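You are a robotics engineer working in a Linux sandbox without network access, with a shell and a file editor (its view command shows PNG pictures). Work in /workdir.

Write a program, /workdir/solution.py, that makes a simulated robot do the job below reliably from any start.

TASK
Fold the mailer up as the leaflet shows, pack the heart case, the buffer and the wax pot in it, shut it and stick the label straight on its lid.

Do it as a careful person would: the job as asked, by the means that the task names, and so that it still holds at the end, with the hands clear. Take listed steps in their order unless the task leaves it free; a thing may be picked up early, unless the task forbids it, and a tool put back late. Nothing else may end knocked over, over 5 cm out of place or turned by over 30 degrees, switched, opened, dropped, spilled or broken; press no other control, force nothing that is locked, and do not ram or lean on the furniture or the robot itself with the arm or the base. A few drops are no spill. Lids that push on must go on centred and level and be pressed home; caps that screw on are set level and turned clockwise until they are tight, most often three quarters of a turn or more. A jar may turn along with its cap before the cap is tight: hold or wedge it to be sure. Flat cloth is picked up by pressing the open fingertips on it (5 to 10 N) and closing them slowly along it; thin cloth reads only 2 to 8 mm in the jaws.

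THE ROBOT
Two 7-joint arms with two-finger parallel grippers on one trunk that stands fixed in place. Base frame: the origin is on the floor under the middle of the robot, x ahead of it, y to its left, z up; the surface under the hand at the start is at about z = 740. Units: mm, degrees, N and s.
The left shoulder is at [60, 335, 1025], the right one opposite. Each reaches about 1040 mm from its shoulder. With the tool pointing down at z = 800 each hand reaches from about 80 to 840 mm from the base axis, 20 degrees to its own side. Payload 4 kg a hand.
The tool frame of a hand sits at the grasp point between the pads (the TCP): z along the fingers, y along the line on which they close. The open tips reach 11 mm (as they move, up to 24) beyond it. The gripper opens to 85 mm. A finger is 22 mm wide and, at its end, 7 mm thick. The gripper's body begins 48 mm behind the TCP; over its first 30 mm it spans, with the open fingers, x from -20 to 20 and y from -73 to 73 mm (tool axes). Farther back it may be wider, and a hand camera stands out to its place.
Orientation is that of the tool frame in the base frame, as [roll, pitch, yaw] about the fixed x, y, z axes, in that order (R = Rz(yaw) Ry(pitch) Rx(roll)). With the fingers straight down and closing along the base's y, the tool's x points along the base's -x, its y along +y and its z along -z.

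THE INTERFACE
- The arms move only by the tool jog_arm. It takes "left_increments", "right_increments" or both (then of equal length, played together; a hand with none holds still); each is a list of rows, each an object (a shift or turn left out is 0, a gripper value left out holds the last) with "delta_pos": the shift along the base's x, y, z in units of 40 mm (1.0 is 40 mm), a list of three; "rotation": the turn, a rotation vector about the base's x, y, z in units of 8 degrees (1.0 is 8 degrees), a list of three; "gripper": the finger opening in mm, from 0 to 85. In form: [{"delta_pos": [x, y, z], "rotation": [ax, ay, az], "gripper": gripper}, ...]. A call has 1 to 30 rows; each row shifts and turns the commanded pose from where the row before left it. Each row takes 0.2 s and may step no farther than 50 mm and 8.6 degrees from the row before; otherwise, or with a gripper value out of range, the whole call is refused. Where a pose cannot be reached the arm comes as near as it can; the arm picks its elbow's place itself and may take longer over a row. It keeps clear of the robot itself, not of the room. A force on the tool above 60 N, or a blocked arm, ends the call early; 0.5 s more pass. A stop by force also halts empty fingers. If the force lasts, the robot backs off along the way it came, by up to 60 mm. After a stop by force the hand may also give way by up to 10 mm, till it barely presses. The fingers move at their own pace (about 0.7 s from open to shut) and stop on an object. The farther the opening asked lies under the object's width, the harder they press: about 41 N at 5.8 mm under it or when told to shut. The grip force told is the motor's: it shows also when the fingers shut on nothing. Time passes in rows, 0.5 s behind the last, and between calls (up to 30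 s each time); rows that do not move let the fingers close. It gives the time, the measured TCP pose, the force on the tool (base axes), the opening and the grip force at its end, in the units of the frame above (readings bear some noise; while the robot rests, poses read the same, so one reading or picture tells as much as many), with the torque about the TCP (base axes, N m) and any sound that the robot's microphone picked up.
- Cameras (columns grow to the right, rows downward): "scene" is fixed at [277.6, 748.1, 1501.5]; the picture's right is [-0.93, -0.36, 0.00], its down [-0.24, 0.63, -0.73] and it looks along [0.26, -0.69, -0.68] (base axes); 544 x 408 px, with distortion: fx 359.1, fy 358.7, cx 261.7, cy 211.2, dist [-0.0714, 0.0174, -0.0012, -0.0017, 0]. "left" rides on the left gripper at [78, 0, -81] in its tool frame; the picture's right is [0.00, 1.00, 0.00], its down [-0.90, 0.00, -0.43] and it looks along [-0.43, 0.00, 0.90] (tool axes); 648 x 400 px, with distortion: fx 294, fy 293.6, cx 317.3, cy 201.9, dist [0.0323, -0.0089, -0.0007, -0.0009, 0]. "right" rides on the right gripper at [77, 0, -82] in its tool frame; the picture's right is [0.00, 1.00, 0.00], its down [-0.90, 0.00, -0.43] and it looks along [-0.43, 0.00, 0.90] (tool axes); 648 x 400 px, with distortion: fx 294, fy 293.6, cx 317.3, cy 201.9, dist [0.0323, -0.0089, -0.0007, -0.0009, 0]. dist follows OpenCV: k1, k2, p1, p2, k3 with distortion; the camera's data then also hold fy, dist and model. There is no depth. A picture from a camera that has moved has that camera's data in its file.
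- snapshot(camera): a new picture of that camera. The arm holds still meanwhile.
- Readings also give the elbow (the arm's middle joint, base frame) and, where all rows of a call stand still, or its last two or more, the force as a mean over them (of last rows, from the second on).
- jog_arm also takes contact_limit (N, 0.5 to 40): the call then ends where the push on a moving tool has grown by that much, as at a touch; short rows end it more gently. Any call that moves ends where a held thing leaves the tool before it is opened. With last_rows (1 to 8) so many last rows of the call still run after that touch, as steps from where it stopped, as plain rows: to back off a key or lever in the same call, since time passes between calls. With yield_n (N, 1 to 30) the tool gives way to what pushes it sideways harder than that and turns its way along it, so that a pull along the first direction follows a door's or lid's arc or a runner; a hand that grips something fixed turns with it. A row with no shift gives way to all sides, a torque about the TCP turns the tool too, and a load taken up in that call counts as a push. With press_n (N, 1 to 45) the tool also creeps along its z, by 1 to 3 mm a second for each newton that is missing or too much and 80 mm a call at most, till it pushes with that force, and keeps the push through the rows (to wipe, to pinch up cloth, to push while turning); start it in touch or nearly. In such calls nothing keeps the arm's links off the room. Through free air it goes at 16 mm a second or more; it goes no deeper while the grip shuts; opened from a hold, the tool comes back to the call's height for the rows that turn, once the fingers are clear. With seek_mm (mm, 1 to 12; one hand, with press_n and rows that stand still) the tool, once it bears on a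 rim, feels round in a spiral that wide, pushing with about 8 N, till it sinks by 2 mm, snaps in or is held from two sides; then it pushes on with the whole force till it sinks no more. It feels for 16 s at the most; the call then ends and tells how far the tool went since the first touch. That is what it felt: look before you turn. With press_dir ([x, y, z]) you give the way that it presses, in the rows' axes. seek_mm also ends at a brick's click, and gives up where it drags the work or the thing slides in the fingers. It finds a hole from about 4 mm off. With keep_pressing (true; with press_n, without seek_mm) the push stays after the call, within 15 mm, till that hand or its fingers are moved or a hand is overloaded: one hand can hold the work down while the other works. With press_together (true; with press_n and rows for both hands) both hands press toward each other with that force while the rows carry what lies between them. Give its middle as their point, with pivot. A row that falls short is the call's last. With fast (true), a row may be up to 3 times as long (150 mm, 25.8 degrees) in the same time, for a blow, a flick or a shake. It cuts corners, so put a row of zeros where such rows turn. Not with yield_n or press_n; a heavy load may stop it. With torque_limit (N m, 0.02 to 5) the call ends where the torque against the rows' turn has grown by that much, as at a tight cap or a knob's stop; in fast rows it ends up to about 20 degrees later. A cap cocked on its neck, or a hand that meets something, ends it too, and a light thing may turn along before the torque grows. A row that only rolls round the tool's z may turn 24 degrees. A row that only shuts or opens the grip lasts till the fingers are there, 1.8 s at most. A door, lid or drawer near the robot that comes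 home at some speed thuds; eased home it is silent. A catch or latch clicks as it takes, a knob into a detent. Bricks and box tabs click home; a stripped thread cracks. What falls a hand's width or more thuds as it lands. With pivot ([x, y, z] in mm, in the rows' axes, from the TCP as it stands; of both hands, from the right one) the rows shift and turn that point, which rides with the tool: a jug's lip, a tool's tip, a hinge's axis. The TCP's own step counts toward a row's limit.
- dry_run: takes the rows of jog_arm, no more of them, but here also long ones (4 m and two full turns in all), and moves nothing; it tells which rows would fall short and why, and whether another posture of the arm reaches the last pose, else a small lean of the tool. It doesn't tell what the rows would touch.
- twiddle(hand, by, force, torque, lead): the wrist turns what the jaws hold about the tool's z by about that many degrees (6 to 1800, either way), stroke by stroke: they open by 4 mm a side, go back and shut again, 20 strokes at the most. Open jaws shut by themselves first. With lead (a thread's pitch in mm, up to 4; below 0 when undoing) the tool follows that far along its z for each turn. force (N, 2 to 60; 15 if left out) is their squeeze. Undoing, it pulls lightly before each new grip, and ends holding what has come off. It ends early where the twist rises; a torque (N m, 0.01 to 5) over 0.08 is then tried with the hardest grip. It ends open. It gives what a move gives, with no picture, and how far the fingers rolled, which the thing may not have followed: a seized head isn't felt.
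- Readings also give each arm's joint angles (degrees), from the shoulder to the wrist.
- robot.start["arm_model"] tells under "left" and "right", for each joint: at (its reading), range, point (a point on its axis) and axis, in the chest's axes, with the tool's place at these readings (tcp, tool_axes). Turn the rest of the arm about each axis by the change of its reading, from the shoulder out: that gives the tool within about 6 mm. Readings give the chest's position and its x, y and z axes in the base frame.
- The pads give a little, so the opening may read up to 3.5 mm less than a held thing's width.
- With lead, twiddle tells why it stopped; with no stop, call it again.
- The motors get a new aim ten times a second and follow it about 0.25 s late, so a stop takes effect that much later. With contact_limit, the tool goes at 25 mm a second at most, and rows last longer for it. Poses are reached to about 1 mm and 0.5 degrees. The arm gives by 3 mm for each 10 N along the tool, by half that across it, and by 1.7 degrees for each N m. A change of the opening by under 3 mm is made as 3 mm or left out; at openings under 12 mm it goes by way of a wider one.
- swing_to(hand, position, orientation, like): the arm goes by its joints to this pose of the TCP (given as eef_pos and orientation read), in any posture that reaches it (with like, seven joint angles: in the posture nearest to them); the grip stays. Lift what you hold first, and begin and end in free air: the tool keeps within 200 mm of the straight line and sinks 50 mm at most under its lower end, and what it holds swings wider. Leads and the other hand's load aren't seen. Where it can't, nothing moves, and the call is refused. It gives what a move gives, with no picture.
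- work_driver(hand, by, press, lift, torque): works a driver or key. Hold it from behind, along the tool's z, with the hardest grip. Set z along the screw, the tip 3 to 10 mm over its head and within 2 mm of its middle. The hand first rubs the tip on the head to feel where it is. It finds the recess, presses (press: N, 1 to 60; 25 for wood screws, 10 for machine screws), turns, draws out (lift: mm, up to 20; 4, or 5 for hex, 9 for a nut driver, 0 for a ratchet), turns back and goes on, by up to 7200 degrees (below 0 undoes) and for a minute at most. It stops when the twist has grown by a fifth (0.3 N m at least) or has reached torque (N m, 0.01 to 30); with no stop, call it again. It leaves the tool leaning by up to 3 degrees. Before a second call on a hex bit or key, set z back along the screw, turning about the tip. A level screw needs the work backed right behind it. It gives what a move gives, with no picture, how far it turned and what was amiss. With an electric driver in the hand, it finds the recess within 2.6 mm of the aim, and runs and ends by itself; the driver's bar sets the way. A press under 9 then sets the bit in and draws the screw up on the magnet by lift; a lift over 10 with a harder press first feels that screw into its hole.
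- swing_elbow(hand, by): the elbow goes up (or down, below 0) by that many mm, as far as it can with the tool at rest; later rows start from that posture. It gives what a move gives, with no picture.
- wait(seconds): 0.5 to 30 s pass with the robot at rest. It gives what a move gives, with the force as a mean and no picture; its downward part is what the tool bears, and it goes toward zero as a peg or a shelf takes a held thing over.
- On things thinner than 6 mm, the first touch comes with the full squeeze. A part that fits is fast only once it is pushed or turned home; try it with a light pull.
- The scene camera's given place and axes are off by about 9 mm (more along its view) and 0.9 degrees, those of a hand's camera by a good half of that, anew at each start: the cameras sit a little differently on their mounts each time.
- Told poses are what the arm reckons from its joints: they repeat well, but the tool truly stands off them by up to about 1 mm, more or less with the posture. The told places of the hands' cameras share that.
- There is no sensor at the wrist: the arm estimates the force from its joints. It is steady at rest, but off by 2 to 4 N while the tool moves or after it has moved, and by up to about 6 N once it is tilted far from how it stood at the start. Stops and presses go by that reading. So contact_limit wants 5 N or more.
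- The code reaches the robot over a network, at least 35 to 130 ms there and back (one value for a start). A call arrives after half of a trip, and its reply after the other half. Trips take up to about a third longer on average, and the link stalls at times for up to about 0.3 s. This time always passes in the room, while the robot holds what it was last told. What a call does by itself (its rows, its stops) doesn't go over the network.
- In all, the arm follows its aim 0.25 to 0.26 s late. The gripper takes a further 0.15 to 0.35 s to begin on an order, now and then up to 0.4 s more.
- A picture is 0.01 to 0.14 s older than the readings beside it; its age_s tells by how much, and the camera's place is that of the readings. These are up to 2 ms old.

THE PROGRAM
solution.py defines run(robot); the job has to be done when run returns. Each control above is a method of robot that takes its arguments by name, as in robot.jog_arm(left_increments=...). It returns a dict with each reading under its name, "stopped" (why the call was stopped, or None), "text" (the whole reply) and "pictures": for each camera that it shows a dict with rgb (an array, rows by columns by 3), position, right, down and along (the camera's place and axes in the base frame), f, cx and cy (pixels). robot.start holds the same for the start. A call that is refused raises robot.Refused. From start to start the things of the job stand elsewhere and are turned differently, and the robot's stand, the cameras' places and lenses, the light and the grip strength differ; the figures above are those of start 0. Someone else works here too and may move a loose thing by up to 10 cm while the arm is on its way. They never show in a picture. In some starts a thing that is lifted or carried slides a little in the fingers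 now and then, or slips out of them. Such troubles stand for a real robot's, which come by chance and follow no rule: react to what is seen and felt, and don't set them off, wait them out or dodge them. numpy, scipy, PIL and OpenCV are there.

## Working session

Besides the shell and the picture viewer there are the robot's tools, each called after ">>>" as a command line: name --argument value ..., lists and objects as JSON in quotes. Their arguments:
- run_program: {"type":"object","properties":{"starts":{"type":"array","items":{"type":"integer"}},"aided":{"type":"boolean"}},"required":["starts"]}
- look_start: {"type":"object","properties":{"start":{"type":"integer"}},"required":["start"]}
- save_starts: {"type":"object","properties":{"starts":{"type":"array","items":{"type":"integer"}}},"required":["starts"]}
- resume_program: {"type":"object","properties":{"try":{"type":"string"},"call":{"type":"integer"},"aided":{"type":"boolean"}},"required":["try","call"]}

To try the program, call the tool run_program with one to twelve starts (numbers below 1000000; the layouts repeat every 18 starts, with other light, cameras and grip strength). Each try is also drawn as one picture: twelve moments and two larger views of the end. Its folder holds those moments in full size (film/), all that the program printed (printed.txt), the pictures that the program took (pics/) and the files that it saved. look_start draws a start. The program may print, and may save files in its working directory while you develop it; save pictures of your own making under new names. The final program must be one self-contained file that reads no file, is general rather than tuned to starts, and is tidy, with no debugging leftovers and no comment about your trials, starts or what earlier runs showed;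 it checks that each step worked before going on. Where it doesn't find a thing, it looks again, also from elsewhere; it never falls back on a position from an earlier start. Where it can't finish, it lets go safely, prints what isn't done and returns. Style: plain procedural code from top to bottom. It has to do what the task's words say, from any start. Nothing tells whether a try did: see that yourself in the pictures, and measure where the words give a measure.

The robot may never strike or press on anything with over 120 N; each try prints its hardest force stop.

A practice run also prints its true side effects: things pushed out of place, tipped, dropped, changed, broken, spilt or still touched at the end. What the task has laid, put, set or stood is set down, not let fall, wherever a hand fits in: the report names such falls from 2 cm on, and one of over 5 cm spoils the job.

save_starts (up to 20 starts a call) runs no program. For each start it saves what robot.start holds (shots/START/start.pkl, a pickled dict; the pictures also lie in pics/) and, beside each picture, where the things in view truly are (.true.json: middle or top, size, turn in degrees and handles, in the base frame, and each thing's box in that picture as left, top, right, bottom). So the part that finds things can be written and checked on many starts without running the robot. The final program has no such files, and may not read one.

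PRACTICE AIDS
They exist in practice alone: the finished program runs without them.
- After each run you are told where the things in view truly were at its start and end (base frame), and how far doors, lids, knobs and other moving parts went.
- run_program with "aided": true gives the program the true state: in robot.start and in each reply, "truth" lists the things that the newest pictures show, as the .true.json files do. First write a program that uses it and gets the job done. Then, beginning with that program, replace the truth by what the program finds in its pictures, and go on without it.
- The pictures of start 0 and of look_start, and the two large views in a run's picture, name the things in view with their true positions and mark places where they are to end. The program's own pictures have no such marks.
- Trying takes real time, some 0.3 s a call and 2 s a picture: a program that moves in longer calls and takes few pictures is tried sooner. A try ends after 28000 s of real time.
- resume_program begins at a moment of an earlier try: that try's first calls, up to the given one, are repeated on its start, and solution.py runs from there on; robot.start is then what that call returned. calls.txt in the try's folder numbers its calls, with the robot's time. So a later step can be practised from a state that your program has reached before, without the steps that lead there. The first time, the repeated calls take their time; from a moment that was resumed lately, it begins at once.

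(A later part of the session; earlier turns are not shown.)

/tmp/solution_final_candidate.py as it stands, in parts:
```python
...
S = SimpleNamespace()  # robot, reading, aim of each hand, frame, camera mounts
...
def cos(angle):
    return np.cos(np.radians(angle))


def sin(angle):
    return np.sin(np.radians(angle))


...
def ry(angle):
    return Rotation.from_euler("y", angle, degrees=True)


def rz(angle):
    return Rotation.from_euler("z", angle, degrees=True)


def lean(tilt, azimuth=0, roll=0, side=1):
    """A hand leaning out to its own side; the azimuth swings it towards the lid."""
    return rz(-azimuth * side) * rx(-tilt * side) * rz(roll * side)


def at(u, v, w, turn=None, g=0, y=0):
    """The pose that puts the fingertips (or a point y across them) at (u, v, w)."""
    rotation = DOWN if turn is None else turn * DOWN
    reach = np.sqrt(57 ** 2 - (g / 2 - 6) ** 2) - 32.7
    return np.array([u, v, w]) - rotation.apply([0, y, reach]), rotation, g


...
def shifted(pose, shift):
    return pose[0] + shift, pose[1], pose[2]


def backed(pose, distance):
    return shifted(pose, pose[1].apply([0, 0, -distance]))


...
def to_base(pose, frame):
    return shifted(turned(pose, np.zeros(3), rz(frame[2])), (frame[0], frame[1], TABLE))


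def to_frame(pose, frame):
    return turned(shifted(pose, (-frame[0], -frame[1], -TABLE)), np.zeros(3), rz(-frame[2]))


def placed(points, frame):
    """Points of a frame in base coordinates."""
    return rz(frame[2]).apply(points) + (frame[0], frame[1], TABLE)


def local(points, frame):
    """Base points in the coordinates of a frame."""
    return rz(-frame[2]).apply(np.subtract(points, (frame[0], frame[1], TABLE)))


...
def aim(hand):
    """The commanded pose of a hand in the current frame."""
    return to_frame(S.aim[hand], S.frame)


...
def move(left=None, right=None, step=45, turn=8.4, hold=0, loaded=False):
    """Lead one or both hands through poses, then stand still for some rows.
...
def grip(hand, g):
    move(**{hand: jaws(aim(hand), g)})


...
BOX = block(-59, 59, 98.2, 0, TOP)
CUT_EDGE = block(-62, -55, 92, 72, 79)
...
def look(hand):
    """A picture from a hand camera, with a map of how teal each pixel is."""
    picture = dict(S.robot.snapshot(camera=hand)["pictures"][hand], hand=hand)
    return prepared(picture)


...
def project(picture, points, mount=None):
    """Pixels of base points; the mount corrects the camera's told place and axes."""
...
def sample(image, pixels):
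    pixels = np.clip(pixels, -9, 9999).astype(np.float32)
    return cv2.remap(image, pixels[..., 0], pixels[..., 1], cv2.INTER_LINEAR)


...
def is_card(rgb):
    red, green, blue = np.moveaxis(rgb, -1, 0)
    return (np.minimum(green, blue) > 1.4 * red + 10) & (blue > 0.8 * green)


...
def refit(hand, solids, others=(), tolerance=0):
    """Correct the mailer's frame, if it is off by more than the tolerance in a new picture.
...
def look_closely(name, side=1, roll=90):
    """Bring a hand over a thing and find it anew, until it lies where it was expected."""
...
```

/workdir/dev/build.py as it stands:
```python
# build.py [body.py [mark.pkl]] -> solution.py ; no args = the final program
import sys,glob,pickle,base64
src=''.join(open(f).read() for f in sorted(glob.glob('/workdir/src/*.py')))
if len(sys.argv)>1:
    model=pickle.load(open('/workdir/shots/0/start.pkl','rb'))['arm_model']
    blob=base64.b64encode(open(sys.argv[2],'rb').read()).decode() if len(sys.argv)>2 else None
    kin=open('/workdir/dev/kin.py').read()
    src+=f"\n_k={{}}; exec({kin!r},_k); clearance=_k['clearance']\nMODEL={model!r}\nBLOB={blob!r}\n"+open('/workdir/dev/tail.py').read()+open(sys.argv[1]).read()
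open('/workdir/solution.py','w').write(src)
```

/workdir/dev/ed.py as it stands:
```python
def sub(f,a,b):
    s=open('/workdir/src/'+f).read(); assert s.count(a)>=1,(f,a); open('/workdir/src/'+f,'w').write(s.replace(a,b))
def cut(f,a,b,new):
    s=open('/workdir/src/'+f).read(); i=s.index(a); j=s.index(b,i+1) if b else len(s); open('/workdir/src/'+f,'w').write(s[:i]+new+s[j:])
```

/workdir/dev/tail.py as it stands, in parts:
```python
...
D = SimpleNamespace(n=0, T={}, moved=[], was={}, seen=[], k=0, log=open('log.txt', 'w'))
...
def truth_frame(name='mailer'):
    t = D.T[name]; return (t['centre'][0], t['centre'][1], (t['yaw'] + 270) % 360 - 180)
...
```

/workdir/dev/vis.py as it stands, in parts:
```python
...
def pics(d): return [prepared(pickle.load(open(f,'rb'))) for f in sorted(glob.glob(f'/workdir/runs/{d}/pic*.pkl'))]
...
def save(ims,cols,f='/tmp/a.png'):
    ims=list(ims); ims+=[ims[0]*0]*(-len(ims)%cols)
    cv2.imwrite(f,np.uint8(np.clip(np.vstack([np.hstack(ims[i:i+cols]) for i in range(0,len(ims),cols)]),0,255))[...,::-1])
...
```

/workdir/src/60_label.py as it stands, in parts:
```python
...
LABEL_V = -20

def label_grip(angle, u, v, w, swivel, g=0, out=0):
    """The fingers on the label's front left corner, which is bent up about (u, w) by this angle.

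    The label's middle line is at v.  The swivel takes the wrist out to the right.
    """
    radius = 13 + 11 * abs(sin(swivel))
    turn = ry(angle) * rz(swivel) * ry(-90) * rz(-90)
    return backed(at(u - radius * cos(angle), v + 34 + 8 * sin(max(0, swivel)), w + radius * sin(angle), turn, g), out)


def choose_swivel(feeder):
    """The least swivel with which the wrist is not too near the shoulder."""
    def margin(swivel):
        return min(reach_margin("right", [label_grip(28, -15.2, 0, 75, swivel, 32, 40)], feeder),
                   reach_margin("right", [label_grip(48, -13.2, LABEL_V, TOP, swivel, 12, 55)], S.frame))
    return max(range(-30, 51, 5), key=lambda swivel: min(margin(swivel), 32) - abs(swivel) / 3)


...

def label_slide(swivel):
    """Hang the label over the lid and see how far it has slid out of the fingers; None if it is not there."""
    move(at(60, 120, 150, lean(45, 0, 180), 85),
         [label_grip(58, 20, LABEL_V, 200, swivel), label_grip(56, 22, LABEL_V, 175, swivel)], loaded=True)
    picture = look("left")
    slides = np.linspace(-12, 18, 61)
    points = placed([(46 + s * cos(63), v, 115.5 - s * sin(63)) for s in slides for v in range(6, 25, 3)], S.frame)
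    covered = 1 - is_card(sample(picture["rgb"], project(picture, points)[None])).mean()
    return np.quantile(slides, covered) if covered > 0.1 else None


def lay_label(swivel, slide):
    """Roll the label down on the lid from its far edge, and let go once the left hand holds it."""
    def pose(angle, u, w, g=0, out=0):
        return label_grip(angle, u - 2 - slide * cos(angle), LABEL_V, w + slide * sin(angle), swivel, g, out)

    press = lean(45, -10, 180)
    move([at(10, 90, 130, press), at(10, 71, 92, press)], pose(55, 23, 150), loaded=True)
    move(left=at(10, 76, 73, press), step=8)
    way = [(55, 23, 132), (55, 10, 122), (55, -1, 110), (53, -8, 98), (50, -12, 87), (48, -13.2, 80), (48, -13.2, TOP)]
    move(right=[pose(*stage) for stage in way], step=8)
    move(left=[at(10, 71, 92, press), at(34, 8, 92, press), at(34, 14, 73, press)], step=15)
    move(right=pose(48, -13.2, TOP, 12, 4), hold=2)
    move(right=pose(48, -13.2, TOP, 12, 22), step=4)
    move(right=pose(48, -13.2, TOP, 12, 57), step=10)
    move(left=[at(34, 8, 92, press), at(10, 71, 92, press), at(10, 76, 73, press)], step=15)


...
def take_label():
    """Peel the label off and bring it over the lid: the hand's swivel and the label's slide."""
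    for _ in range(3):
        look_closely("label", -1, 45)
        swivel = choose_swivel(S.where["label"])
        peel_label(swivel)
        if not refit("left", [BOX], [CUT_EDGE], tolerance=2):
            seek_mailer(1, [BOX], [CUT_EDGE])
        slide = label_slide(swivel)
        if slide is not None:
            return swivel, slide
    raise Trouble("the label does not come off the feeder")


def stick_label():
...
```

>>> resume_program --try "094_start122" --call 213 --aided true

```text
start 122: the program crashed; ended at 442 s after 20 calls; force stops 0; side effects: pk label is still touched; picture: runs/097_start122/film.png
truly, at the start (base frame, mm): mailer middle [467.0, 4.0, 741.0], turned -124.0 degrees; heart case middle [407.0, 350.0, 748.0], turned -125.0 degrees; mailer inside top [470.0, 2.0, 743.0], turned -124.0 degrees; buffer middle [324.0, 171.0, 748.0], turned -177.0 degrees; wax pot middle [527.0, 344.0, 748.0], turned 81.0 degrees; label middle [370.0, -426.0, 815.0], turned -90.0 degrees; mailer back wall middle [548.0, -49.0, 741.0], turned to -0.0 degrees (shut 90.0, open 0.0); mailer right back ear middle [479.0, -150.0, 741.0], turned to 0.0 degrees (shut 90.0, open 0.0); mailer lid middle [627.0, -102.0, 741.0], turned to -0.0 degrees (shut 90.0, open 0.0); mailer right lid wing middle [563.0, -197.0, 741.0], turned to 0.0 degrees (shut 90.0, open 0.0); brass hook middle [577.0, 565.0, 774.0], turned -90.0 degrees; mailer right outer wall middle [392.0, -109.0, 741.0], turned to -0.0 degrees (shut 90.0, open 0.0); mailer left inner wall middle [587.0, 185.0, 741.0], turned to 0.0 degrees (shut 90.0, open 0.0); mailer left back ear middle [613.0, 53.0, 741.0], turned to 0.0 degrees (shut 90.0, open 0.0); brass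 upright middle [595.0, 620.0, 847.0], turned -90.0 degrees; mailer left lid wing middle [690.0, -6.0, 741.0], turned to 0.0 degrees (shut 90.0, open 0.0)
truly, at the end (base frame, mm): label middle [313.0, -181.0, 1019.0], turned 60.0 degrees; mailer left wall top middle [442.0, 204.0, 816.0], turned to 93.4 degrees (shut 90.0, open 0.0); mailer left back ear middle [474.0, 206.0, 777.0], turned to 89.5 degrees (shut 90.0, open 0.0); mailer left lid wing middle [445.0, 191.0, 787.0], turned to 99.8 degrees (shut 90.0, open 0.0); mailer left outer wall middle [442.0, 207.0, 779.0], turned to 89.7 degrees (shut 90.0, open 0.0); mailer left inner wall middle [443.0, 200.0, 779.0], turned to 86.0 degrees (shut 90.0, open 0.0); mailer lid middle [449.0, 109.0, 814.0], turned to 91.3 degrees (shut 90.0, open 0.0); mailer back wall middle [507.0, 113.0, 779.0], turned to 91.0 degrees (shut 90.0, open 0.0); mailer tuck flap middle [393.0, 105.0, 778.0], turned to 88.4 degrees (shut 90.0, open 0.0); mailer front wall middle [390.0, 105.0, 779.0], turned to 89.3 degrees (shut 90.0, open 0.0); mailer right lid wing middle [456.0, 27.0, 787.0], turned to 99.8 degrees (shut 90.0, open 0.0); mailer right wall top middle [455.0, 14.0, 817.0], turned to 90.3 degrees (shut 90.0, open 0.0); mailer right inner wall middle [455.0, 18.0, 780.0], turned to 89.2 degrees (shut 90.0, open 0.0); mailer right outer wall middle [456.0, 10.0, 779.0], turned to 89.6 degrees (shut 90.0, open 0.0); mailer right front ear middle [423.0, 12.0, 778.0], turned to 89.5 degrees (shut 90.0, open 0.0); brass upright middle [593.0, 625.0, 847.0], turned -91.0 degrees
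truly, parts that move: mailer back wall turns from 90 (shut) to 0 (open) degrees: -0 at the start, -0 to 91 on the way, 91 at the end; mailer right back ear turns from 90 (shut) to 0 (open) degrees: 0 at the start, 0 to 0 on the way, 0 at the end; mailer lid turns from 90 (shut) to 0 (open) degrees: -0 at the start, -0 to 91.3 on the way, 91.3 at the end; mailer right lid wing turns from 90 (shut) to 0 (open) degrees: 0 at the start, 0 to 99.8 on the way, 99.8 at the end; mailer right outer wall turns from 90 (shut) to 0 (open) degrees: -0 at the start, -0 to 89.6 on the way, 89.6 at the end; mailer left inner wall turns from 90 (shut) to 0 (open) degrees: 0 at the start, 0 to 86 on the way, 86 at the end; mailer left back ear turns from 90 (shut) to 0 (open) degrees: 0 at the start, 0 to 89.5 on the way, 89.5 at the end; mailer left lid wing turns from 90 (shut) to 0 (open) degrees: 0 at the start, 0 to 99.8 on the way, 99.8 at the end
-0.3372365339578458
Traceback (most recent call last):
  File "solution.py", line 1445, in run
    if BLOB: restore(robot,BLOB); rest()
                                  ~~~~^^
  File "solution.py", line 1455, in rest
    stick_label()
    ~~~~~~~~~~~^^
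  File "solution.py", line 1422, in g
    D.k+=1; mark(f'{name}{D.k}'); return f(*a,**k)
                                         ~^^^^^^^^
  File "solution.py", line 1324, in stick_label
    lay_label(*take_label())
               ~~~~~~~~~~^^
  File "solution.py", line 1312, in take_label
    look_closely("label", -1, 45)
    ~~~~~~~~~~~~^^^^^^^^^^^^^^^^^
  File "solution.py", line 905, in look_closely
    S.where[name] = find(look(HAND[side]), name) or seek(side, name)
                                                    ~~~~^^^^^^^^^^^^
  File "solution.py", line 487, in seek
    raise Trouble(f"the {name} is nowhere to be seen")
<run_path>.Trouble: the label is nowhere to be seen
```

```bash
cd /workdir && grep -v "^   J" runs/097_start122/log.txt | cut -c1-200 | head -60
```

```text
#207 t414 rest: L[23.9,148.5,199.5] g85.2 F[0,0,1] R[-109.5,-491.2,216.6] g0.5 F[-1,-5,1] |[449,109,741]4/0 bw=91 fw=89 lfe=90 liw=86 llw=100 low=90 lwt=93 lid=91 riw=89 rlw=100 row=90 rwt=90 tf=88
#208 pic left refit
   fit [448.  109.    4.3] 0.73 (449.0, 109.0, 4.0)
   fit [448.1 109.    4.3] 0.97 (449.0, 109.0, 4.0)
MARK label_slide1 208
#209 t418 label_slide: L[60.2,120.0,149.9] g85.2 F[0,0,1] R[11.0,19.6,190.0] g0.5 F[-1,-3,1] |[449,109,741]4/0 rfe=90 l[26,-18,157]-93/62
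#210 pic left label_slide
   label_slide -0.3
MARK stick_label2 210
#211 t421 look_closely: R[-117.5,-528.7,204.4] g85.2 F[-1,-1,2] |[449,109,741]4/0 lbe=90 l[-137,-581,169]-64/86
#212 pic right look_closely
   find label None ([354.0, -478.0, 907.0], -58.0, 85)
#213 t424 go_to_lookout: R[-73.9,-354.8,339.9] g85.2 F[-1,-1,2] |[449,109,741]4/0  l[-136,-579,167]-62/85 l[-92,-361,286]62/88
#214 pic right seek
   find label None ([385.0, -260.0, 1026.0], 59.0, 91)
#215 t425 go_to_lookout: R[40.5,-443.7,340.0] g85.2 F[1,-1,2] |[449,109,741]4/0  l[-89,-364,286]55/91 l[24,-486,282]-31/92
#216 pic right seek
   find label None ([507.0, -372.0, 1022.0], -26.0, 91)
#217 t428 go_to_lookout: R[-152.6,-479.9,340.4] g85.2 F[0,-1,1] |[449,109,741]4/0  l[-179,-505,280]61/90
#218 pic right seek
   find label None ([305.0, -407.0, 1020.0], 64.0, 90)
#219 t432 go_to_lookout: R[185.5,-383.2,339.7] g85.2 F[-1,-2,1] |[449,109,741]4/0  l[157,-415,279]15/90
#220 pic right seek
   find label None ([634.0, -294.0, 1018.0], 18.0, 90)
#221 t435 go_to_lookout: R[-25.4,-248.5,340.4] g85.2 F[2,-1,1] |[449,109,741]4/0  l[-54,-281,280]-10/90
#222 pic right seek
   find label None ([414.0, -174.0, 1020.0], -5.0, 90)
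#223 t438 go_to_lookout: R[111.3,-579.0,340.2] g85.2 F[0,-1,1] |[449,109,741]4/0  l[85,-611,280]8/91
#224 pic right seek
   find label None ([576.0, -493.0, 1019.0], 9.0, 90)
#225 t442 go_to_lookout: R[-126.4,-250.6,339.5] g85.2 F[-2,-1,2] |[449,109,741]4/0  l[85,-610,279]5/90 l[-155,-280,279]56/90
#226 pic right seek
   find label None ([313.0, -181.0, 1019.0], 60.0, 90)
```

```bash
cd /workdir && cat dev/t2.py > /tmp/body.py; cat >> /tmp/body.py <<'E'
_peel=peel_label
def peel_label(sw):
    if not hasattr(D,'missed'):
        D.missed=1
        def pose(angle, u=-15.2, w=75, g=0):
            return to_frame(to_base(label_grip(angle, u, 0, w, sw, g), S.where["label"]), S.frame)
        ahead = rz(S.where["label"][2] - S.frame[2])
        move(right=[shifted(pose(50, g=32), ahead.apply([-70, 0, 80])),shifted(pose(28, g=32), ahead.apply([-40, 0, 8]))])
        move(right=pose(28, g=32), step=15)
        grip("right", 0)
        move(right=pose(68), turn=6)
        move(right=[pose(68, 15.1 - 30.3 * cos(a), 75 + 30.3 * sin(a)) for a in (15, 30)],step=8)
        grip('right',8)
        move(right=[backed(aim('right'),25),pose(68, 15, 130,8), pose(60, 15, 200)], step=8)
    else: _peel(sw)
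def rest():
    stick_label()
E
python dev/build.py /tmp/body.py runs/092_start122/mark_stick_label16.pkl
```

```text
(no output)
```

>>> resume_program --try "092_start122" --call 206 --aided true

```text
start 122: the program crashed; ended at 461 s after 34 calls; force stops 0; side effects: none; picture: runs/098_start122/film.png
truly, at the start (base frame, mm): mailer middle [467.0, 4.0, 741.0], turned -124.0 degrees; heart case middle [407.0, 350.0, 748.0], turned -125.0 degrees; mailer inside top [470.0, 2.0, 743.0], turned -124.0 degrees; buffer middle [324.0, 171.0, 748.0], turned -177.0 degrees; wax pot middle [527.0, 344.0, 748.0], turned 81.0 degrees; label middle [370.0, -426.0, 815.0], turned -90.0 degrees; mailer back wall middle [548.0, -49.0, 741.0], turned to -0.0 degrees (shut 90.0, open 0.0); mailer right back ear middle [479.0, -150.0, 741.0], turned to 0.0 degrees (shut 90.0, open 0.0); mailer lid middle [627.0, -102.0, 741.0], turned to -0.0 degrees (shut 90.0, open 0.0); mailer right lid wing middle [563.0, -197.0, 741.0], turned to 0.0 degrees (shut 90.0, open 0.0); brass hook middle [577.0, 565.0, 774.0], turned -90.0 degrees; mailer right outer wall middle [392.0, -109.0, 741.0], turned to -0.0 degrees (shut 90.0, open 0.0); mailer left inner wall middle [587.0, 185.0, 741.0], turned to 0.0 degrees (shut 90.0, open 0.0); mailer left back ear middle [613.0, 53.0, 741.0], turned to 0.0 degrees (shut 90.0, open 0.0); brass upright middle [595.0, 620.0, 847.0], turned -90.0 degrees; mailer left lid wing middle [690.0, -6.0, 741.0], turned to 0.0 degrees (shut 90.0, open 0.0)
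truly, at the end (base frame, mm): mailer middle [449.0, 108.0, 741.0], turned -84.0 degrees; label middle [452.0, 89.0, 816.0], turned -80.0 degrees; mailer right wall top middle [458.0, 14.0, 817.0], turned to 90.2 degrees (shut 90.0, open 0.0); mailer lid middle [449.0, 108.0, 814.0], turned to 91.5 degrees (shut 90.0, open 0.0); mailer left wall top middle [439.0, 203.0, 816.0], turned to 94.8 degrees (shut 90.0, open 0.0); mailer right lid wing middle [459.0, 27.0, 787.0], turned to 99.7 degrees (shut 90.0, open 0.0); mailer right front ear middle [425.0, 10.0, 778.0], turned to 89.5 degrees (shut 90.0, open 0.0); mailer right inner wall middle [458.0, 17.0, 780.0], turned to 89.3 degrees (shut 90.0, open 0.0); mailer front wall middle [390.0, 103.0, 779.0], turned to 89.4 degrees (shut 90.0, open 0.0); mailer tuck flap middle [393.0, 103.0, 778.0], turned to 88.2 degrees (shut 90.0, open 0.0); mailer right outer wall middle [458.0, 10.0, 779.0], turned to 89.6 degrees (shut 90.0, open 0.0); mailer left lid wing middle [443.0, 190.0, 787.0], turned to 99.7 degrees (shut 90.0, open 0.0); mailer left outer wall middle [439.0, 206.0, 779.0], turned to 89.7 degrees (shut 90.0, open 0.0); mailer left back ear middle [471.0, 206.0, 777.0], turned to 89.5 degrees (shut 90.0, open 0.0); mailer left inner wall middle [440.0, 200.0, 779.0], turned to 85.4 degrees (shut 90.0, open 0.0); mailer back wall middle [507.0, 114.0, 779.0], turned to 90.8 degrees (shut 90.0, open 0.0)
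truly, parts that move: mailer back wall turns from 90 (shut) to 0 (open) degrees: -0 at the start, -0 to 91 on the way, 90.8 at the end; mailer right back ear turns from 90 (shut) to 0 (open) degrees: 0 at the start, 0 to 0 on the way, 0 at the end; mailer lid turns from 90 (shut) to 0 (open) degrees: -0 at the start, -0 to 91.5 on the way, 91.5 at the end; mailer right lid wing turns from 90 (shut) to 0 (open) degrees: 0 at the start, 0 to 99.8 on the way, 99.7 at the end; mailer right outer wall turns from 90 (shut) to 0 (open) degrees: -0 at the start, -0 to 89.6 on the way, 89.6 at the end; mailer left inner wall turns from 90 (shut) to 0 (open) degrees: 0 at the start, 0 to 86.1 on the way, 85.4 at the end; mailer left back ear turns from 90 (shut) to 0 (open) degrees: 0 at the start, 0 to 89.6 on the way, 89.5 at the end; mailer left lid wing turns from 90 (shut) to 0 (open) degrees: 0 at the start, 0 to 99.8 on the way, 99.7 at the end
Traceback (most recent call last):
  File "solution.py", line 1445, in run
    if BLOB: restore(robot,BLOB); rest()
                                  ~~~~^^
  File "solution.py", line 1463, in rest
    stick_label()
    ~~~~~~~~~~~^^
  File "solution.py", line 1422, in g
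    D.k+=1; mark(f'{name}{D.k}'); return f(*a,**k)
                                         ~^^^^^^^^
  File "solution.py", line 1330, in stick_label
    raise Trouble("the label has not come to lie straight on its place")
<run_path>.Trouble: the label has not come to lie straight on its place
```

```bash
cd /workdir && grep -v "^   J" runs/098_start122/log.txt | cut -c1-200 | head -60
```

```text
MARK stick_label1 206
#207 t398 look_closely: L[24.1,148.5,199.4] g85.2 F[0,-1,1] R[-116.1,-528.4,203.4] g85.2 F[0,0,1] |[449,109,741]4/0 bw=91 fw=89 lfe=90 liw=86 llw=100 low=90 lwt=93 lid=91 riw=89 rlw=100 row=90 rwt=90 
#208 pic right look_closely
   find label [ 369.3 -425.9   -0.3] ([370.0, -426.0, 815.0], -90.0, 0)
   choose_swivel 35
#209 t400 peel_label: R[-185.3,-484.3,90.7] g31.9 F[1,-4,3] |[449,109,741]4/0 
#210 t402 peel_label: R[-144.9,-487.1,82.3] g31.9 F[-1,-4,1] |[449,109,741]4/0 
#211 t403 peel_label: R[-145.2,-487.6,84.2] g0.5 F[-2,-7,7] |[449,109,741]4/0  l[-116,-528,82]-94/0
#212 t405 peel_label: R[-135.2,-488.0,92.6] g0.5 F[-3,-3,4] |[449,109,741]4/0  l[-116,-528,89]-94/0
#213 t406 peel_label: R[-132.1,-488.8,110.4] g0.5 F[-2,-2,1] |[449,109,741]4/0  l[-114,-531,98]-96/22
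#214 t408 peel_label: R[-131.6,-488.9,110.1] g7.9 F[-3,-2,3] |[449,109,741]4/0  l[-118,-530,97]-97/20
#215 t412 peel_label: R[-107.8,-490.8,214.7] g0.5 F[0,-5,0] |[449,109,741]4/0  l[-97,-528,179]-95/67
#216 pic left refit
   fit [447.9 109.    4.3] 0.71 (449.0, 109.0, 4.0)
   fit [447.9 109.    4.3] 0.97 (449.0, 109.0, 4.0)
MARK label_slide2 216
#217 t416 label_slide: L[60.7,121.1,149.8] g85.2 F[1,-3,0] R[11.6,16.8,189.1] g0.5 F[0,-5,2] |[449,109,741]4/0  l[27,-19,153]-91/63
#218 pic left label_slide
   label_slide 0.6
#219 t418 lay_label: L[10.9,72.0,91.4] g0.0 F[1,-2,0] R[10.0,17.4,164.0] g0.5 F[-1,-2,1] |[449,109,741]4/0 lbe=90 l[25,-19,128]-91/63
#220 t419 lay_label: L[10.9,74.8,79.1] g0.0 F[1,-3,16] |[449,109,741]4/0 
#221 t423 lay_label: R[-28.4,16.8,90.7] g0.5 F[-4,-5,2] |[449,109,741]4/0  l[4,-21,87]-86/2
#222 t425 lay_label: L[35.2,11.5,82.2] g0.0 F[0,-4,21] R[-27.6,17.7,90.3] g0.5 F[0,-2,0] |[449,109,741]4/0 
#223 t426 lay_label: L[33.8,11.8,80.9] g0.0 F[0,-2,19] R[-31.1,14.8,93.3] g12.0 F[-1,-4,0] |[449,109,741]4/0 
#224 t428 lay_label: R[-39.9,4.4,104.1] g12.0 F[0,-4,0] |[449,109,741]4/0  l[3,-22,76]-84/2
#225 t430 lay_label: R[-59.1,-15.7,125.2] g12.0 F[0,-4,1] |[449,109,741]4/0 
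#226 t432 lay_label: L[11.3,75.1,79.7] g0.0 F[2,-3,17] |[449,109,741]4/0 
#227 t435 smooth_label: R[2.7,-20.8,88.0] g0.0 F[0,-1,1] |[449,109,741]4/0 
#228 t437 smooth_label: R[2.5,-21.6,85.2] g0.0 F[-1,-2,1] |[449,109,741]4/0 
#229 t439 smooth_label: R[2.3,12.5,85.1] g0.0 F[-1,-2,1] |[449,109,741]4/0 
#230 t442 smooth_label: R[32.1,12.4,85.1] g0.0 F[-1,-2,2] |[449,109,741]4/0 
#231 t444 smooth_label: R[32.6,-20.8,85.8] g0.0 F[0,-2,1] |[449,109,741]4/0 
#232 t446 smooth_label: R[32.6,-54.1,85.3] g0.0 F[-1,-1,2] |[449,109,741]4/0 
#233 t449 smooth_label: R[2.6,-53.8,85.3] g0.0 F[0,-2,0] |[449,109,741]4/0 
#234 t452 smooth_label: R[-27.0,12.3,86.1] g0.0 F[1,-3,0] |[449,109,741]4/0 
#235 t454 smooth_label: R[-27.7,-21.1,85.0] g0.0 F[0,-3,1] |[449,109,741]4/0 
#236 t457 smooth_label: R[-27.1,-54.7,85.8] g0.0 F[0,-2,1] |[449,109,741]4/0 
#237 t458 smooth_label: L[11.5,76.7,102.6] g0.0 F[0,-1,-1] R[0.8,-20.5,127.8] g0.0 F[-2,-2,1] |[449,109,741]4/0 
#238 t459 smooth_label: L[21.3,151.2,200.3] g85.2 F[1,-2,0] |[449,109,741]4/0 
#239 t461 look_closely: R[-27.9,-47.9,197.3] g85.2 F[-2,0,3] |[449,109,741]4/0 
#240 pic right look_closely
   find label [453.2  90.7  10.5] ([452.0, 89.0, 816.0], -80.0, 2)
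```

```bash
cd /workdir && cat dev/vis.py; cat > /tmp/k2.py <<'E'
exec(open('/workdir/dev/vis.py').read())
ims=[]
for r in ['092_start122','098_start122','096_start122','092_start117','092_start118','092_start120']:
  for p in pics(r):
    if p['who']!='label_slide': continue
    S.mount=p['mount']; t=[t for t in p['truth'] if t['name']=='label'][0]; print(r,np.round(local(t['centre'],p['frame'])),t['yaw']-p['frame'][2],t['tilt'],t.get('size'))
    ims.append(np.uint8(p['rgb'])[::-1,::-1])
save(ims,2)
E
python /tmp/k2.py
```

```text
import glob,pickle,sys
for f in sorted(glob.glob('/workdir/src/*.py')): exec(open(f).read())
np.set_printoptions(suppress=True,linewidth=200,precision=2)
S.mount={h:np.zeros(6) for h in HANDS}
def pics(d): return [prepared(pickle.load(open(f,'rb'))) for f in sorted(glob.glob(f'/workdir/runs/{d}/pic*.pkl'))]
def tf(p,name='mailer'):
    for t in p['truth']:
        if t['name']==name: return (t['centre'][0],t['centre'][1],(t['yaw']+270)%360-180)
def draw(p,solids,others,frame,k=2):
    im=cv2.resize(np.uint8(p['rgb']),None,fx=k,fy=k,interpolation=cv2.INTER_CUBIC)
    pts,n=outline(p,solids,list(others),frame)
    for x,y in (project(p,placed(pts,frame))+.5)*k-.5: cv2.circle(im,(int(x*16),int(y*16)),14,(255,0,0),-1,cv2.LINE_AA,4)
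    return im[::-1,::-1]
def save(ims,cols,f='/tmp/a.png'):
    ims=list(ims); ims+=[ims[0]*0]*(-len(ims)%cols)
    cv2.imwrite(f,np.uint8(np.clip(np.vstack([np.hstack(ims[i:i+cols]) for i in range(0,len(ims),cols)]),0,255))[...,::-1])
import json
def saved(d):
    out={}
    for f in sorted(glob.glob(f'/workdir/runs/{d}/pics/*.png')):
        n,h=f.split('/')[-1][:-4].split('_')
        if h=='scene' or n=='000': continue
        p=json.load(open(f[:-3]+'json')); p.update(rgb=cv2.imread(f)[...,::-1].copy(),hand=h); out[int(n)]=prepared(p)
    return out
def calib(P):
    L=[P[k] for k in sorted(P)][:6]; S.mount={h:np.zeros(6) for h in HANDS}
    f=fit_card(L,search_blank(L[:2]),BLANK,calibrate=True); S.mount=f.mounts; S.frame=f.frame; return f
092_start122 [ 27. -18. 151.] -89.09776650515127 65 [100.0, 91.0, 0.0]
098_start122 [ 28. -19. 154.] -91.09776650515127 63 [100.0, 91.0, 0.0]
096_start122 [ 27. -22. 159.] -95.09776650515127 62 [100.0, 91.0, 0.0]
092_start117 [ 24. -19. 157.] -94.3685755864569 64 [100.0, 91.0, 0.0]
092_start118 [ 25. -20. 154.] -94.65362666353353 64 [100.0, 91.0, 0.0]
092_start120 [ 27. -21. 156.] -95.96530619437877 63 [100.0, 91.0, 0.0]
```

View /tmp/a.png

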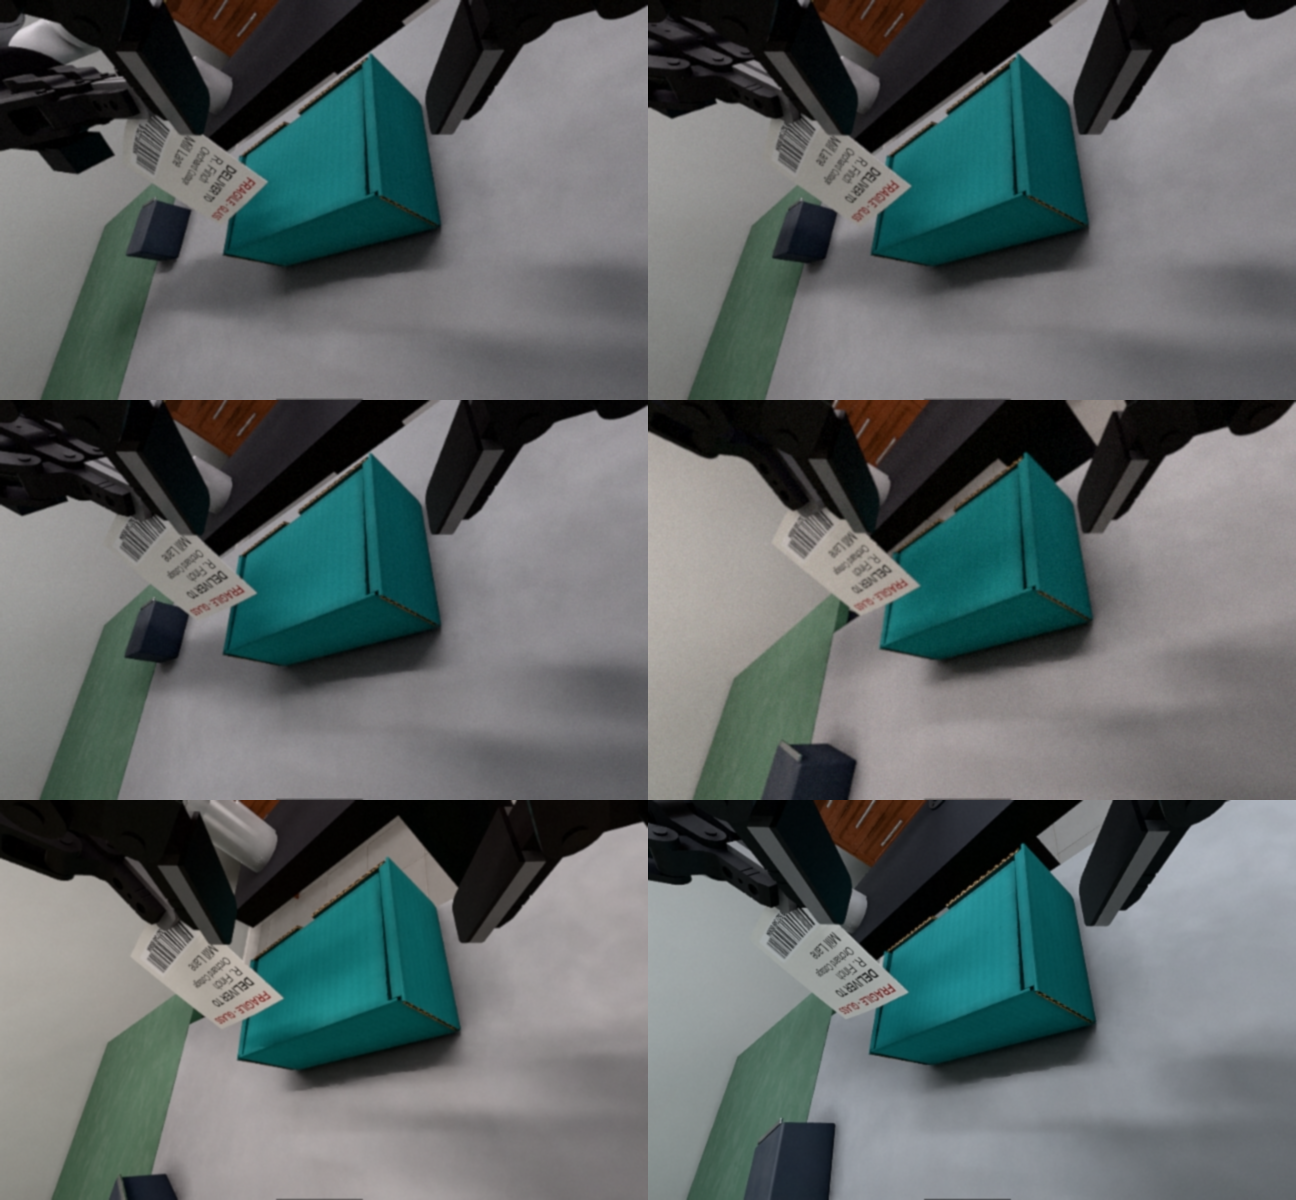

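```bash
cd /workdir && python - <<'E'
exec(open('dev/ed.py').read())
cut('60_label.py','def label_grip','def choose_swivel','''def label_grip(angle, u, v, w, swivel, g=0, out=0, skew=0):
    """The fingers on the label's front left corner, which is bent up about (u, w) by this angle.

    The label's middle line is at v.  The swivel takes the wrist out to the right.
    """
    radius = 13 + 11 * abs(sin(swivel))
    turn = ry(angle) * rz(swivel - skew) * ry(-90) * rz(-90)
    return backed(at(u - radius * cos(angle), v + 34 + 8 * sin(max(0, swivel)), w + radius * sin(angle), turn, g), out)


''')
cut('60_label.py','def label_slide','    press = lean','''def label_slip(swivel):
    """Hang the label over the lid and see how it has slid and turned in the fingers; None if it is not there."""
    move([at(70, 110, 185, lean(30, 0, 170), 85), at(115, 20, 175, lean(20, 0, 180), 85)],
         [label_grip(58, 20, LABEL_V, 200, swivel), label_grip(56, 22, LABEL_V, 175, swivel)], loaded=True)
    picture = look("left")
    slides = np.linspace(-14, 26, 81)

    def far_edge(middle):
        points = [(46 + s * cos(63), middle + v, 115.5 - s * sin(63)) for s in slides for v in range(-6, 7, 2)]
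        bare = is_card(sample(picture["rgb"], project(picture, placed(points, S.frame))[None])).mean()
        return np.quantile(slides, 1 - bare)

    left, right = far_edge(LABEL_V + 36), far_edge(LABEL_V - 32)
    return (left, np.degrees((right - left) / 68)) if min(left, right) > -11 else None


def lay_label(swivel, slide, skew):
    """Roll the label down on the lid from its far edge, and let go once the left hand holds it."""
    def pose(angle, u, w, g=0, out=0):
        return label_grip(angle, u - 2 - slide * cos(angle), LABEL_V, w + slide * sin(angle), swivel, g, out, skew)

''')
sub('60_label.py','move([at(10, 90, 130, press), at(10, 71, 92, press)], pose(55, 23, 150), loaded=True)','move([at(90, 120, 150, press), at(10, 90, 130, press), at(10, 71, 92, press)], pose(55, 23, 150), loaded=True)')
sub('60_label.py','''        slide = label_slide(swivel)
        if slide is not None:
            return swivel, slide
''','''        slip = label_slip(swivel)
        if slip:
            return swivel, *slip
''')
sub('60_label.py',"the hand's swivel and the label's slide.","the hand's swivel, the label's slide and its skew.")
E
sed -i 's/label_slide/label_slip/g' dev/t2.py
cat dev/t2.py > /tmp/body.py; cat >> /tmp/body.py <<'E'
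def rest():
    swivel=SW
    s=label_slip(swivel); t=D.T['label']; print('slip',s,np.round(local(t['centre'],S.frame)),t['yaw']-S.frame[2],t['tilt'])
    lay_label(swivel,*s)
    t=D.T['label']; print('end',np.round(local(t['centre'],truth_frame())),t['yaw']-D.T['mailer']['yaw'],t['tilt'])
E
cp /tmp/body.py /tmp/body0.py; sed -i 's/SW$/60/' /tmp/body.py
python dev/build.py /tmp/body.py runs/092_start122/mark_label_slide17.pkl
```

```text
(no output)
```

>>> resume_program --try "092_start122" --call 214 --aided true

```text
start 122: the program ran to its end; ended at 431 s after 10 calls; force stops 0; side effects: pk box lid is still touched; pk box left roll is still touched; picture: runs/099_start122/film.png
truly, at the start (base frame, mm): mailer middle [467.0, 4.0, 741.0], turned -124.0 degrees; heart case middle [407.0, 350.0, 748.0], turned -125.0 degrees; mailer inside top [470.0, 2.0, 743.0], turned -124.0 degrees; buffer middle [324.0, 171.0, 748.0], turned -177.0 degrees; wax pot middle [527.0, 344.0, 748.0], turned 81.0 degrees; label middle [370.0, -426.0, 815.0], turned -90.0 degrees; mailer back wall middle [548.0, -49.0, 741.0], turned to -0.0 degrees (shut 90.0, open 0.0); mailer right back ear middle [479.0, -150.0, 741.0], turned to 0.0 degrees (shut 90.0, open 0.0); mailer lid middle [627.0, -102.0, 741.0], turned to -0.0 degrees (shut 90.0, open 0.0); mailer right lid wing middle [563.0, -197.0, 741.0], turned to 0.0 degrees (shut 90.0, open 0.0); brass hook middle [577.0, 565.0, 774.0], turned -90.0 degrees; mailer right outer wall middle [392.0, -109.0, 741.0], turned to -0.0 degrees (shut 90.0, open 0.0); mailer left inner wall middle [587.0, 185.0, 741.0], turned to 0.0 degrees (shut 90.0, open 0.0); mailer left back ear middle [613.0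, 53.0, 741.0], turned to 0.0 degrees (shut 90.0, open 0.0); brass upright middle [595.0, 620.0, 847.0], turned -90.0 degrees; mailer left lid wing middle [690.0, -6.0, 741.0], turned to 0.0 degrees (shut 90.0, open 0.0)
truly, at the end (base frame, mm): mailer middle [449.0, 109.0, 741.0], turned -86.0 degrees; label middle [447.0, 88.0, 816.0], turned -86.0 degrees; mailer left wall top middle [442.0, 204.0, 816.0], turned to 93.4 degrees (shut 90.0, open 0.0); mailer left inner wall middle [443.0, 200.0, 779.0], turned to 86.0 degrees (shut 90.0, open 0.0); mailer left outer wall middle [442.0, 207.0, 779.0], turned to 89.8 degrees (shut 90.0, open 0.0); mailer left back ear middle [474.0, 206.0, 777.0], turned to 89.6 degrees (shut 90.0, open 0.0); mailer right wall top middle [456.0, 14.0, 817.0], turned to 90.3 degrees (shut 90.0, open 0.0); mailer lid middle [449.0, 109.0, 814.0], turned to 91.4 degrees (shut 90.0, open 0.0); mailer front wall middle [390.0, 105.0, 779.0], turned to 89.4 degrees (shut 90.0, open 0.0); mailer tuck flap middle [393.0, 105.0, 778.0], turned to 88.3 degrees (shut 90.0, open 0.0); mailer right inner wall middle [455.0, 18.0, 780.0], turned to 89.2 degrees (shut 90.0, open 0.0); mailer right outer wall middle [456.0, 11.0, 779.0], turned to 89.6 degrees (shut 90.0, open 0.0); mailer back wall middle [507.0, 113.0, 779.0], turned to 90.9 degrees (shut 90.0, open 0.0); oak cross bar middle [515.0, 600.0, 748.0], turned -90.0 degrees; brass upright middle [593.0, 625.0, 847.0], turned -91.0 degrees
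truly, parts that move: mailer back wall turns from 90 (shut) to 0 (open) degrees: -0 at the start, -0 to 91 on the way, 90.9 at the end; mailer right back ear turns from 90 (shut) to 0 (open) degrees: 0 at the start, 0 to 0 on the way, 0 at the end; mailer lid turns from 90 (shut) to 0 (open) degrees: -0 at the start, -0 to 91.4 on the way, 91.4 at the end; mailer right lid wing turns from 90 (shut) to 0 (open) degrees: 0 at the start, 0 to 99.8 on the way, 99.7 at the end; mailer right outer wall turns from 90 (shut) to 0 (open) degrees: -0 at the start, -0 to 89.6 on the way, 89.6 at the end; mailer left inner wall turns from 90 (shut) to 0 (open) degrees: 0 at the start, 0 to 86 on the way, 86 at the end; mailer left back ear turns from 90 (shut) to 0 (open) degrees: 0 at the start, 0 to 89.6 on the way, 89.6 at the end; mailer left lid wing turns from 90 (shut) to 0 (open) degrees: 0 at the start, 0 to 99.8 on the way, 99.8 at the end
slip (np.float64(4.76543209876543), np.float64(0.8916243310470346)) [ 35. -21. 163.] -90.09776650515127 41
end [ -3. -21.  76.] 0.0 2
```

```bash
cd /workdir && cut -c1-200 runs/099_start122/log.txt | head -40; cat > /tmp/k2.py <<'E'
exec(open('/workdir/dev/vis.py').read())
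ims=[]
for r in sys.argv[1:]:
  for p in pics(r):
    if p['who']!='label_slip': continue
    S.mount=p['mount']; t=[t for t in p['truth'] if t['name']=='label'][0]; print(r,np.round(local(t['centre'],p['frame'])),t['yaw']-p['frame'][2],t['tilt'],t.get('size'))
    im=np.uint8(p['rgb']).copy()
    for m in (16,-52):
        for x,y in project(p,placed([(46+s*cos(63),m+v,115.5-s*sin(63)) for s in (-14,0,26) for v in (-6,0,6)],p['frame'])): cv2.circle(im,(int(round(x)),int(round(y))),1,(0,0,255),-1)
    ims.append(im[::-1,::-1])
save(ims,min(2,len(ims)))
E
python /tmp/k2.py 099_start122
```

```text
MARK label_slip1 214
#215 t414 label_slip: L[115.5,20.0,174.9] g85.2 F[-1,0,0] R[9.8,21.6,190.7] g0.5 F[0,-6,1] |[449,109,741]4/0 bw=91 fw=89 lfe=90 liw=86 llw=100 low=90 lwt=93 lid=91 rfe=90 riw=89 rlw=100 row=90 rwt=90 
   J [1,34,-14,87,-13,54,-9][295,333,1374] [-16,64,-71,121,-6,-19,110][420,-441,1213]
#216 pic left label_slip
   label_slip [4.8 0.9]
#217 t416 lay_label: L[11.3,71.5,92.8] g0.0 F[1,-2,0] R[5.8,21.7,169.5] g0.5 F[1,-5,1] |[449,109,741]4/0 lbe=90 l[31,-21,142]-91/44
   J [-41,44,-39,125,-51,25,45][270,525,1333] [-14,66,-69,122,-5,-23,111][428,-432,1201]
#218 t418 lay_label: L[11.4,74.7,79.2] g0.0 F[1,-3,15] |[449,109,741]4/0 
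   J [-42,46,-40,125,-51,23,48][278,539,1317] [-14,66,-69,122,-5,-23,111][428,-432,1201]
#219 t421 lay_label: R[-33.8,21.6,95.3] g0.5 F[0,-6,1] |[449,109,741]4/0  l[-1,-21,89]-91/2
   J [-42,46,-40,125,-51,23,48][278,539,1317] [-9,80,-61,131,7,-45,118][466,-404,1107]
#220 t424 lay_label: L[35.3,11.6,80.7] g0.0 F[-2,-4,17] |[449,109,741]4/0 
   J [-34,49,-43,121,-55,17,44][317,509,1306] [-9,80,-62,131,7,-45,118][466,-405,1106]
#221 t426 lay_label: R[-34.3,18.3,96.9] g12.0 F[1,-5,0] |[449,109,741]4/0 
   J [-34,49,-43,121,-55,17,44][317,509,1306] [-10,79,-62,131,6,-44,118][465,-407,1111]
#222 t427 lay_label: R[-40.7,1.7,103.9] g12.0 F[2,-6,0] |[449,109,741]4/0 
   J [-34,49,-43,121,-55,17,44][317,509,1306] [-12,78,-62,134,6,-44,119][460,-425,1114]
#223 t428 lay_label: R[-52.9,-28.2,117.3] g12.0 F[1,-5,-1] |[449,109,741]4/0  l[-2,-21,76]-90/2
   J [-34,49,-43,121,-55,17,44][317,509,1306] [-17,76,-62,138,7,-44,118][447,-456,1131]
#224 t431 lay_label: L[11.0,74.8,79.3] g0.0 F[1,-3,15] |[449,109,741]4/0 
   J [-43,47,-40,125,-50,22,47][278,541,1316] [-17,76,-62,138,7,-44,118][447,-456,1131]
099_start122 [ 35. -21. 163.] -90.09776650515127 41 [100.0, 91.0, 0.0]
```

View /tmp/a.png

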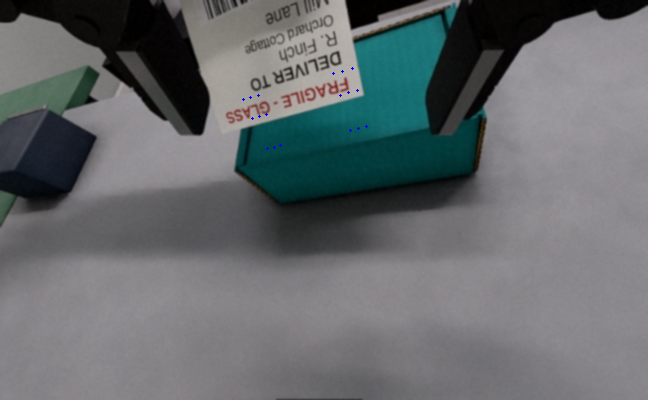

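```bash
cd /workdir && python - <<'E'
exec(open('dev/ed.py').read())
sub('60_label.py','at(115, 20, 175, lean(20, 0, 180), 85)','at(118, -25, 170, lean(15, 0, 180), 85)')
E
cat dev/t2.py > /tmp/body.py; cat >> /tmp/body.py <<'E'
def rest():
    swivel=35
    look_closely("label", -1, 45)
    peel_label(swivel)
    refit("left", [BOX], [CUT_EDGE], tolerance=2)
    s=label_slip(swivel); t=D.T['label']; print('slip',s,np.round(local(t['centre'],S.frame)),t['yaw']-S.frame[2],t['tilt'])
    for k in (-5,5):
        move(right=label_grip(56, 22, LABEL_V, 175, swivel,skew=k)); look('left'); t=D.T['label']; print(k,np.round(local(t['centre'],S.frame)),t['yaw']-S.frame[2],t['tilt'])
    lay_label(swivel,s[0],0)
    t=D.T['label']; print('end',np.round(local(t['centre'],truth_frame())),t['yaw']-D.T['mailer']['yaw'],t['tilt'])
E
python dev/build.py /tmp/body.py runs/092_start122/mark_stick_label16.pkl; sed -i "s/if p\['who'\]!='label_slip'/if p['who'] not in('label_slip','rest')/" /tmp/k2.py
```

```text
(no output)
```

>>> resume_program --try "092_start122" --call 206 --aided true

```text
start 122: the program ran to its end; ended at 432 s after 22 calls; force stops 0; side effects: pk box lid is still touched; pk box left roll is still touched; picture: runs/100_start122/film.png
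truly, at the start (base frame, mm): mailer middle [467.0, 4.0, 741.0], turned -124.0 degrees; heart case middle [407.0, 350.0, 748.0], turned -125.0 degrees; mailer inside top [470.0, 2.0, 743.0], turned -124.0 degrees; buffer middle [324.0, 171.0, 748.0], turned -177.0 degrees; wax pot middle [527.0, 344.0, 748.0], turned 81.0 degrees; label middle [370.0, -426.0, 815.0], turned -90.0 degrees; mailer back wall middle [548.0, -49.0, 741.0], turned to -0.0 degrees (shut 90.0, open 0.0); mailer right back ear middle [479.0, -150.0, 741.0], turned to 0.0 degrees (shut 90.0, open 0.0); mailer lid middle [627.0, -102.0, 741.0], turned to -0.0 degrees (shut 90.0, open 0.0); mailer right lid wing middle [563.0, -197.0, 741.0], turned to 0.0 degrees (shut 90.0, open 0.0); brass hook middle [577.0, 565.0, 774.0], turned -90.0 degrees; mailer right outer wall middle [392.0, -109.0, 741.0], turned to -0.0 degrees (shut 90.0, open 0.0); mailer left inner wall middle [587.0, 185.0, 741.0], turned to 0.0 degrees (shut 90.0, open 0.0); mailer left back ear middle [613.0, 53.0, 741.0], turned to 0.0 degrees (shut 90.0, open 0.0); brass upright middle [595.0, 620.0, 847.0], turned -90.0 degrees; mailer left lid wing middle [690.0, -6.0, 741.0], turned to 0.0 degrees (shut 90.0, open 0.0)
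truly, at the end (base frame, mm): mailer middle [449.0, 108.0, 741.0], turned -86.0 degrees; label middle [450.0, 86.0, 816.0], turned -87.0 degrees; mailer left wall top middle [443.0, 203.0, 816.0], turned to 93.5 degrees (shut 90.0, open 0.0); mailer left lid wing middle [445.0, 191.0, 787.0], turned to 99.8 degrees (shut 90.0, open 0.0); mailer left inner wall middle [443.0, 200.0, 779.0], turned to 86.0 degrees (shut 90.0, open 0.0); mailer left outer wall middle [442.0, 207.0, 779.0], turned to 89.7 degrees (shut 90.0, open 0.0); mailer left back ear middle [474.0, 205.0, 777.0], turned to 89.5 degrees (shut 90.0, open 0.0); mailer left front ear middle [410.0, 201.0, 778.0], turned to 89.5 degrees (shut 90.0, open 0.0); mailer lid middle [449.0, 108.0, 814.0], turned to 91.3 degrees (shut 90.0, open 0.0); mailer front wall middle [390.0, 104.0, 779.0], turned to 89.3 degrees (shut 90.0, open 0.0); mailer tuck flap middle [393.0, 105.0, 778.0], turned to 88.3 degrees (shut 90.0, open 0.0); mailer right wall top middle [455.0, 13.0, 817.0], turned to 90.2 degrees (shut 90.0, open 0.0); mailer back wall middle [507.0, 112.0, 779.0], turned to 91.0 degrees (shut 90.0, open 0.0); mailer right lid wing middle [456.0, 26.0, 787.0], turned to 99.7 degrees (shut 90.0, open 0.0); mailer right inner wall middle [455.0, 17.0, 780.0], turned to 89.2 degrees (shut 90.0, open 0.0); mailer right outer wall middle [455.0, 10.0, 779.0], turned to 89.6 degrees (shut 90.0, open 0.0)
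truly, parts that move: mailer back wall turns from 90 (shut) to 0 (open) degrees: -0 at the start, -0 to 91 on the way, 91 at the end; mailer right back ear turns from 90 (shut) to 0 (open) degrees: 0 at the start, 0 to 0 on the way, 0 at the end; mailer lid turns from 90 (shut) to 0 (open) degrees: -0 at the start, -0 to 91.5 on the way, 91.3 at the end; mailer right lid wing turns from 90 (shut) to 0 (open) degrees: 0 at the start, 0 to 99.8 on the way, 99.7 at the end; mailer right outer wall turns from 90 (shut) to 0 (open) degrees: -0 at the start, -0 to 89.6 on the way, 89.6 at the end; mailer left inner wall turns from 90 (shut) to 0 (open) degrees: 0 at the start, 0 to 86 on the way, 86 at the end; mailer left back ear turns from 90 (shut) to 0 (open) degrees: 0 at the start, 0 to 89.5 on the way, 89.5 at the end; mailer left lid wing turns from 90 (shut) to 0 (open) degrees: 0 at the start, 0 to 99.8 on the way, 99.8 at the end
slip (np.float64(1.6613756613756614), np.float64(-2.6154313710712973)) [ 27. -22. 158.] -96.09776650515127 63
-5 [ 27. -19. 154.] -93.09776650515127 63
5 [ 24. -25. 161.] -98.09776650515127 63
end [ -1. -22.  76.] -1.0 2
```

```bash
cd /workdir && python /tmp/k2.py 100_start122
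```

```text
100_start122 [ 27. -22. 158.] -96.09776650515127 63 [100.0, 91.0, 0.0]
100_start122 [ 27. -19. 154.] -93.09776650515127 63 [100.0, 91.0, 0.0]
100_start122 [ 24. -25. 161.] -98.09776650515127 63 [100.0, 91.0, 0.0]
```

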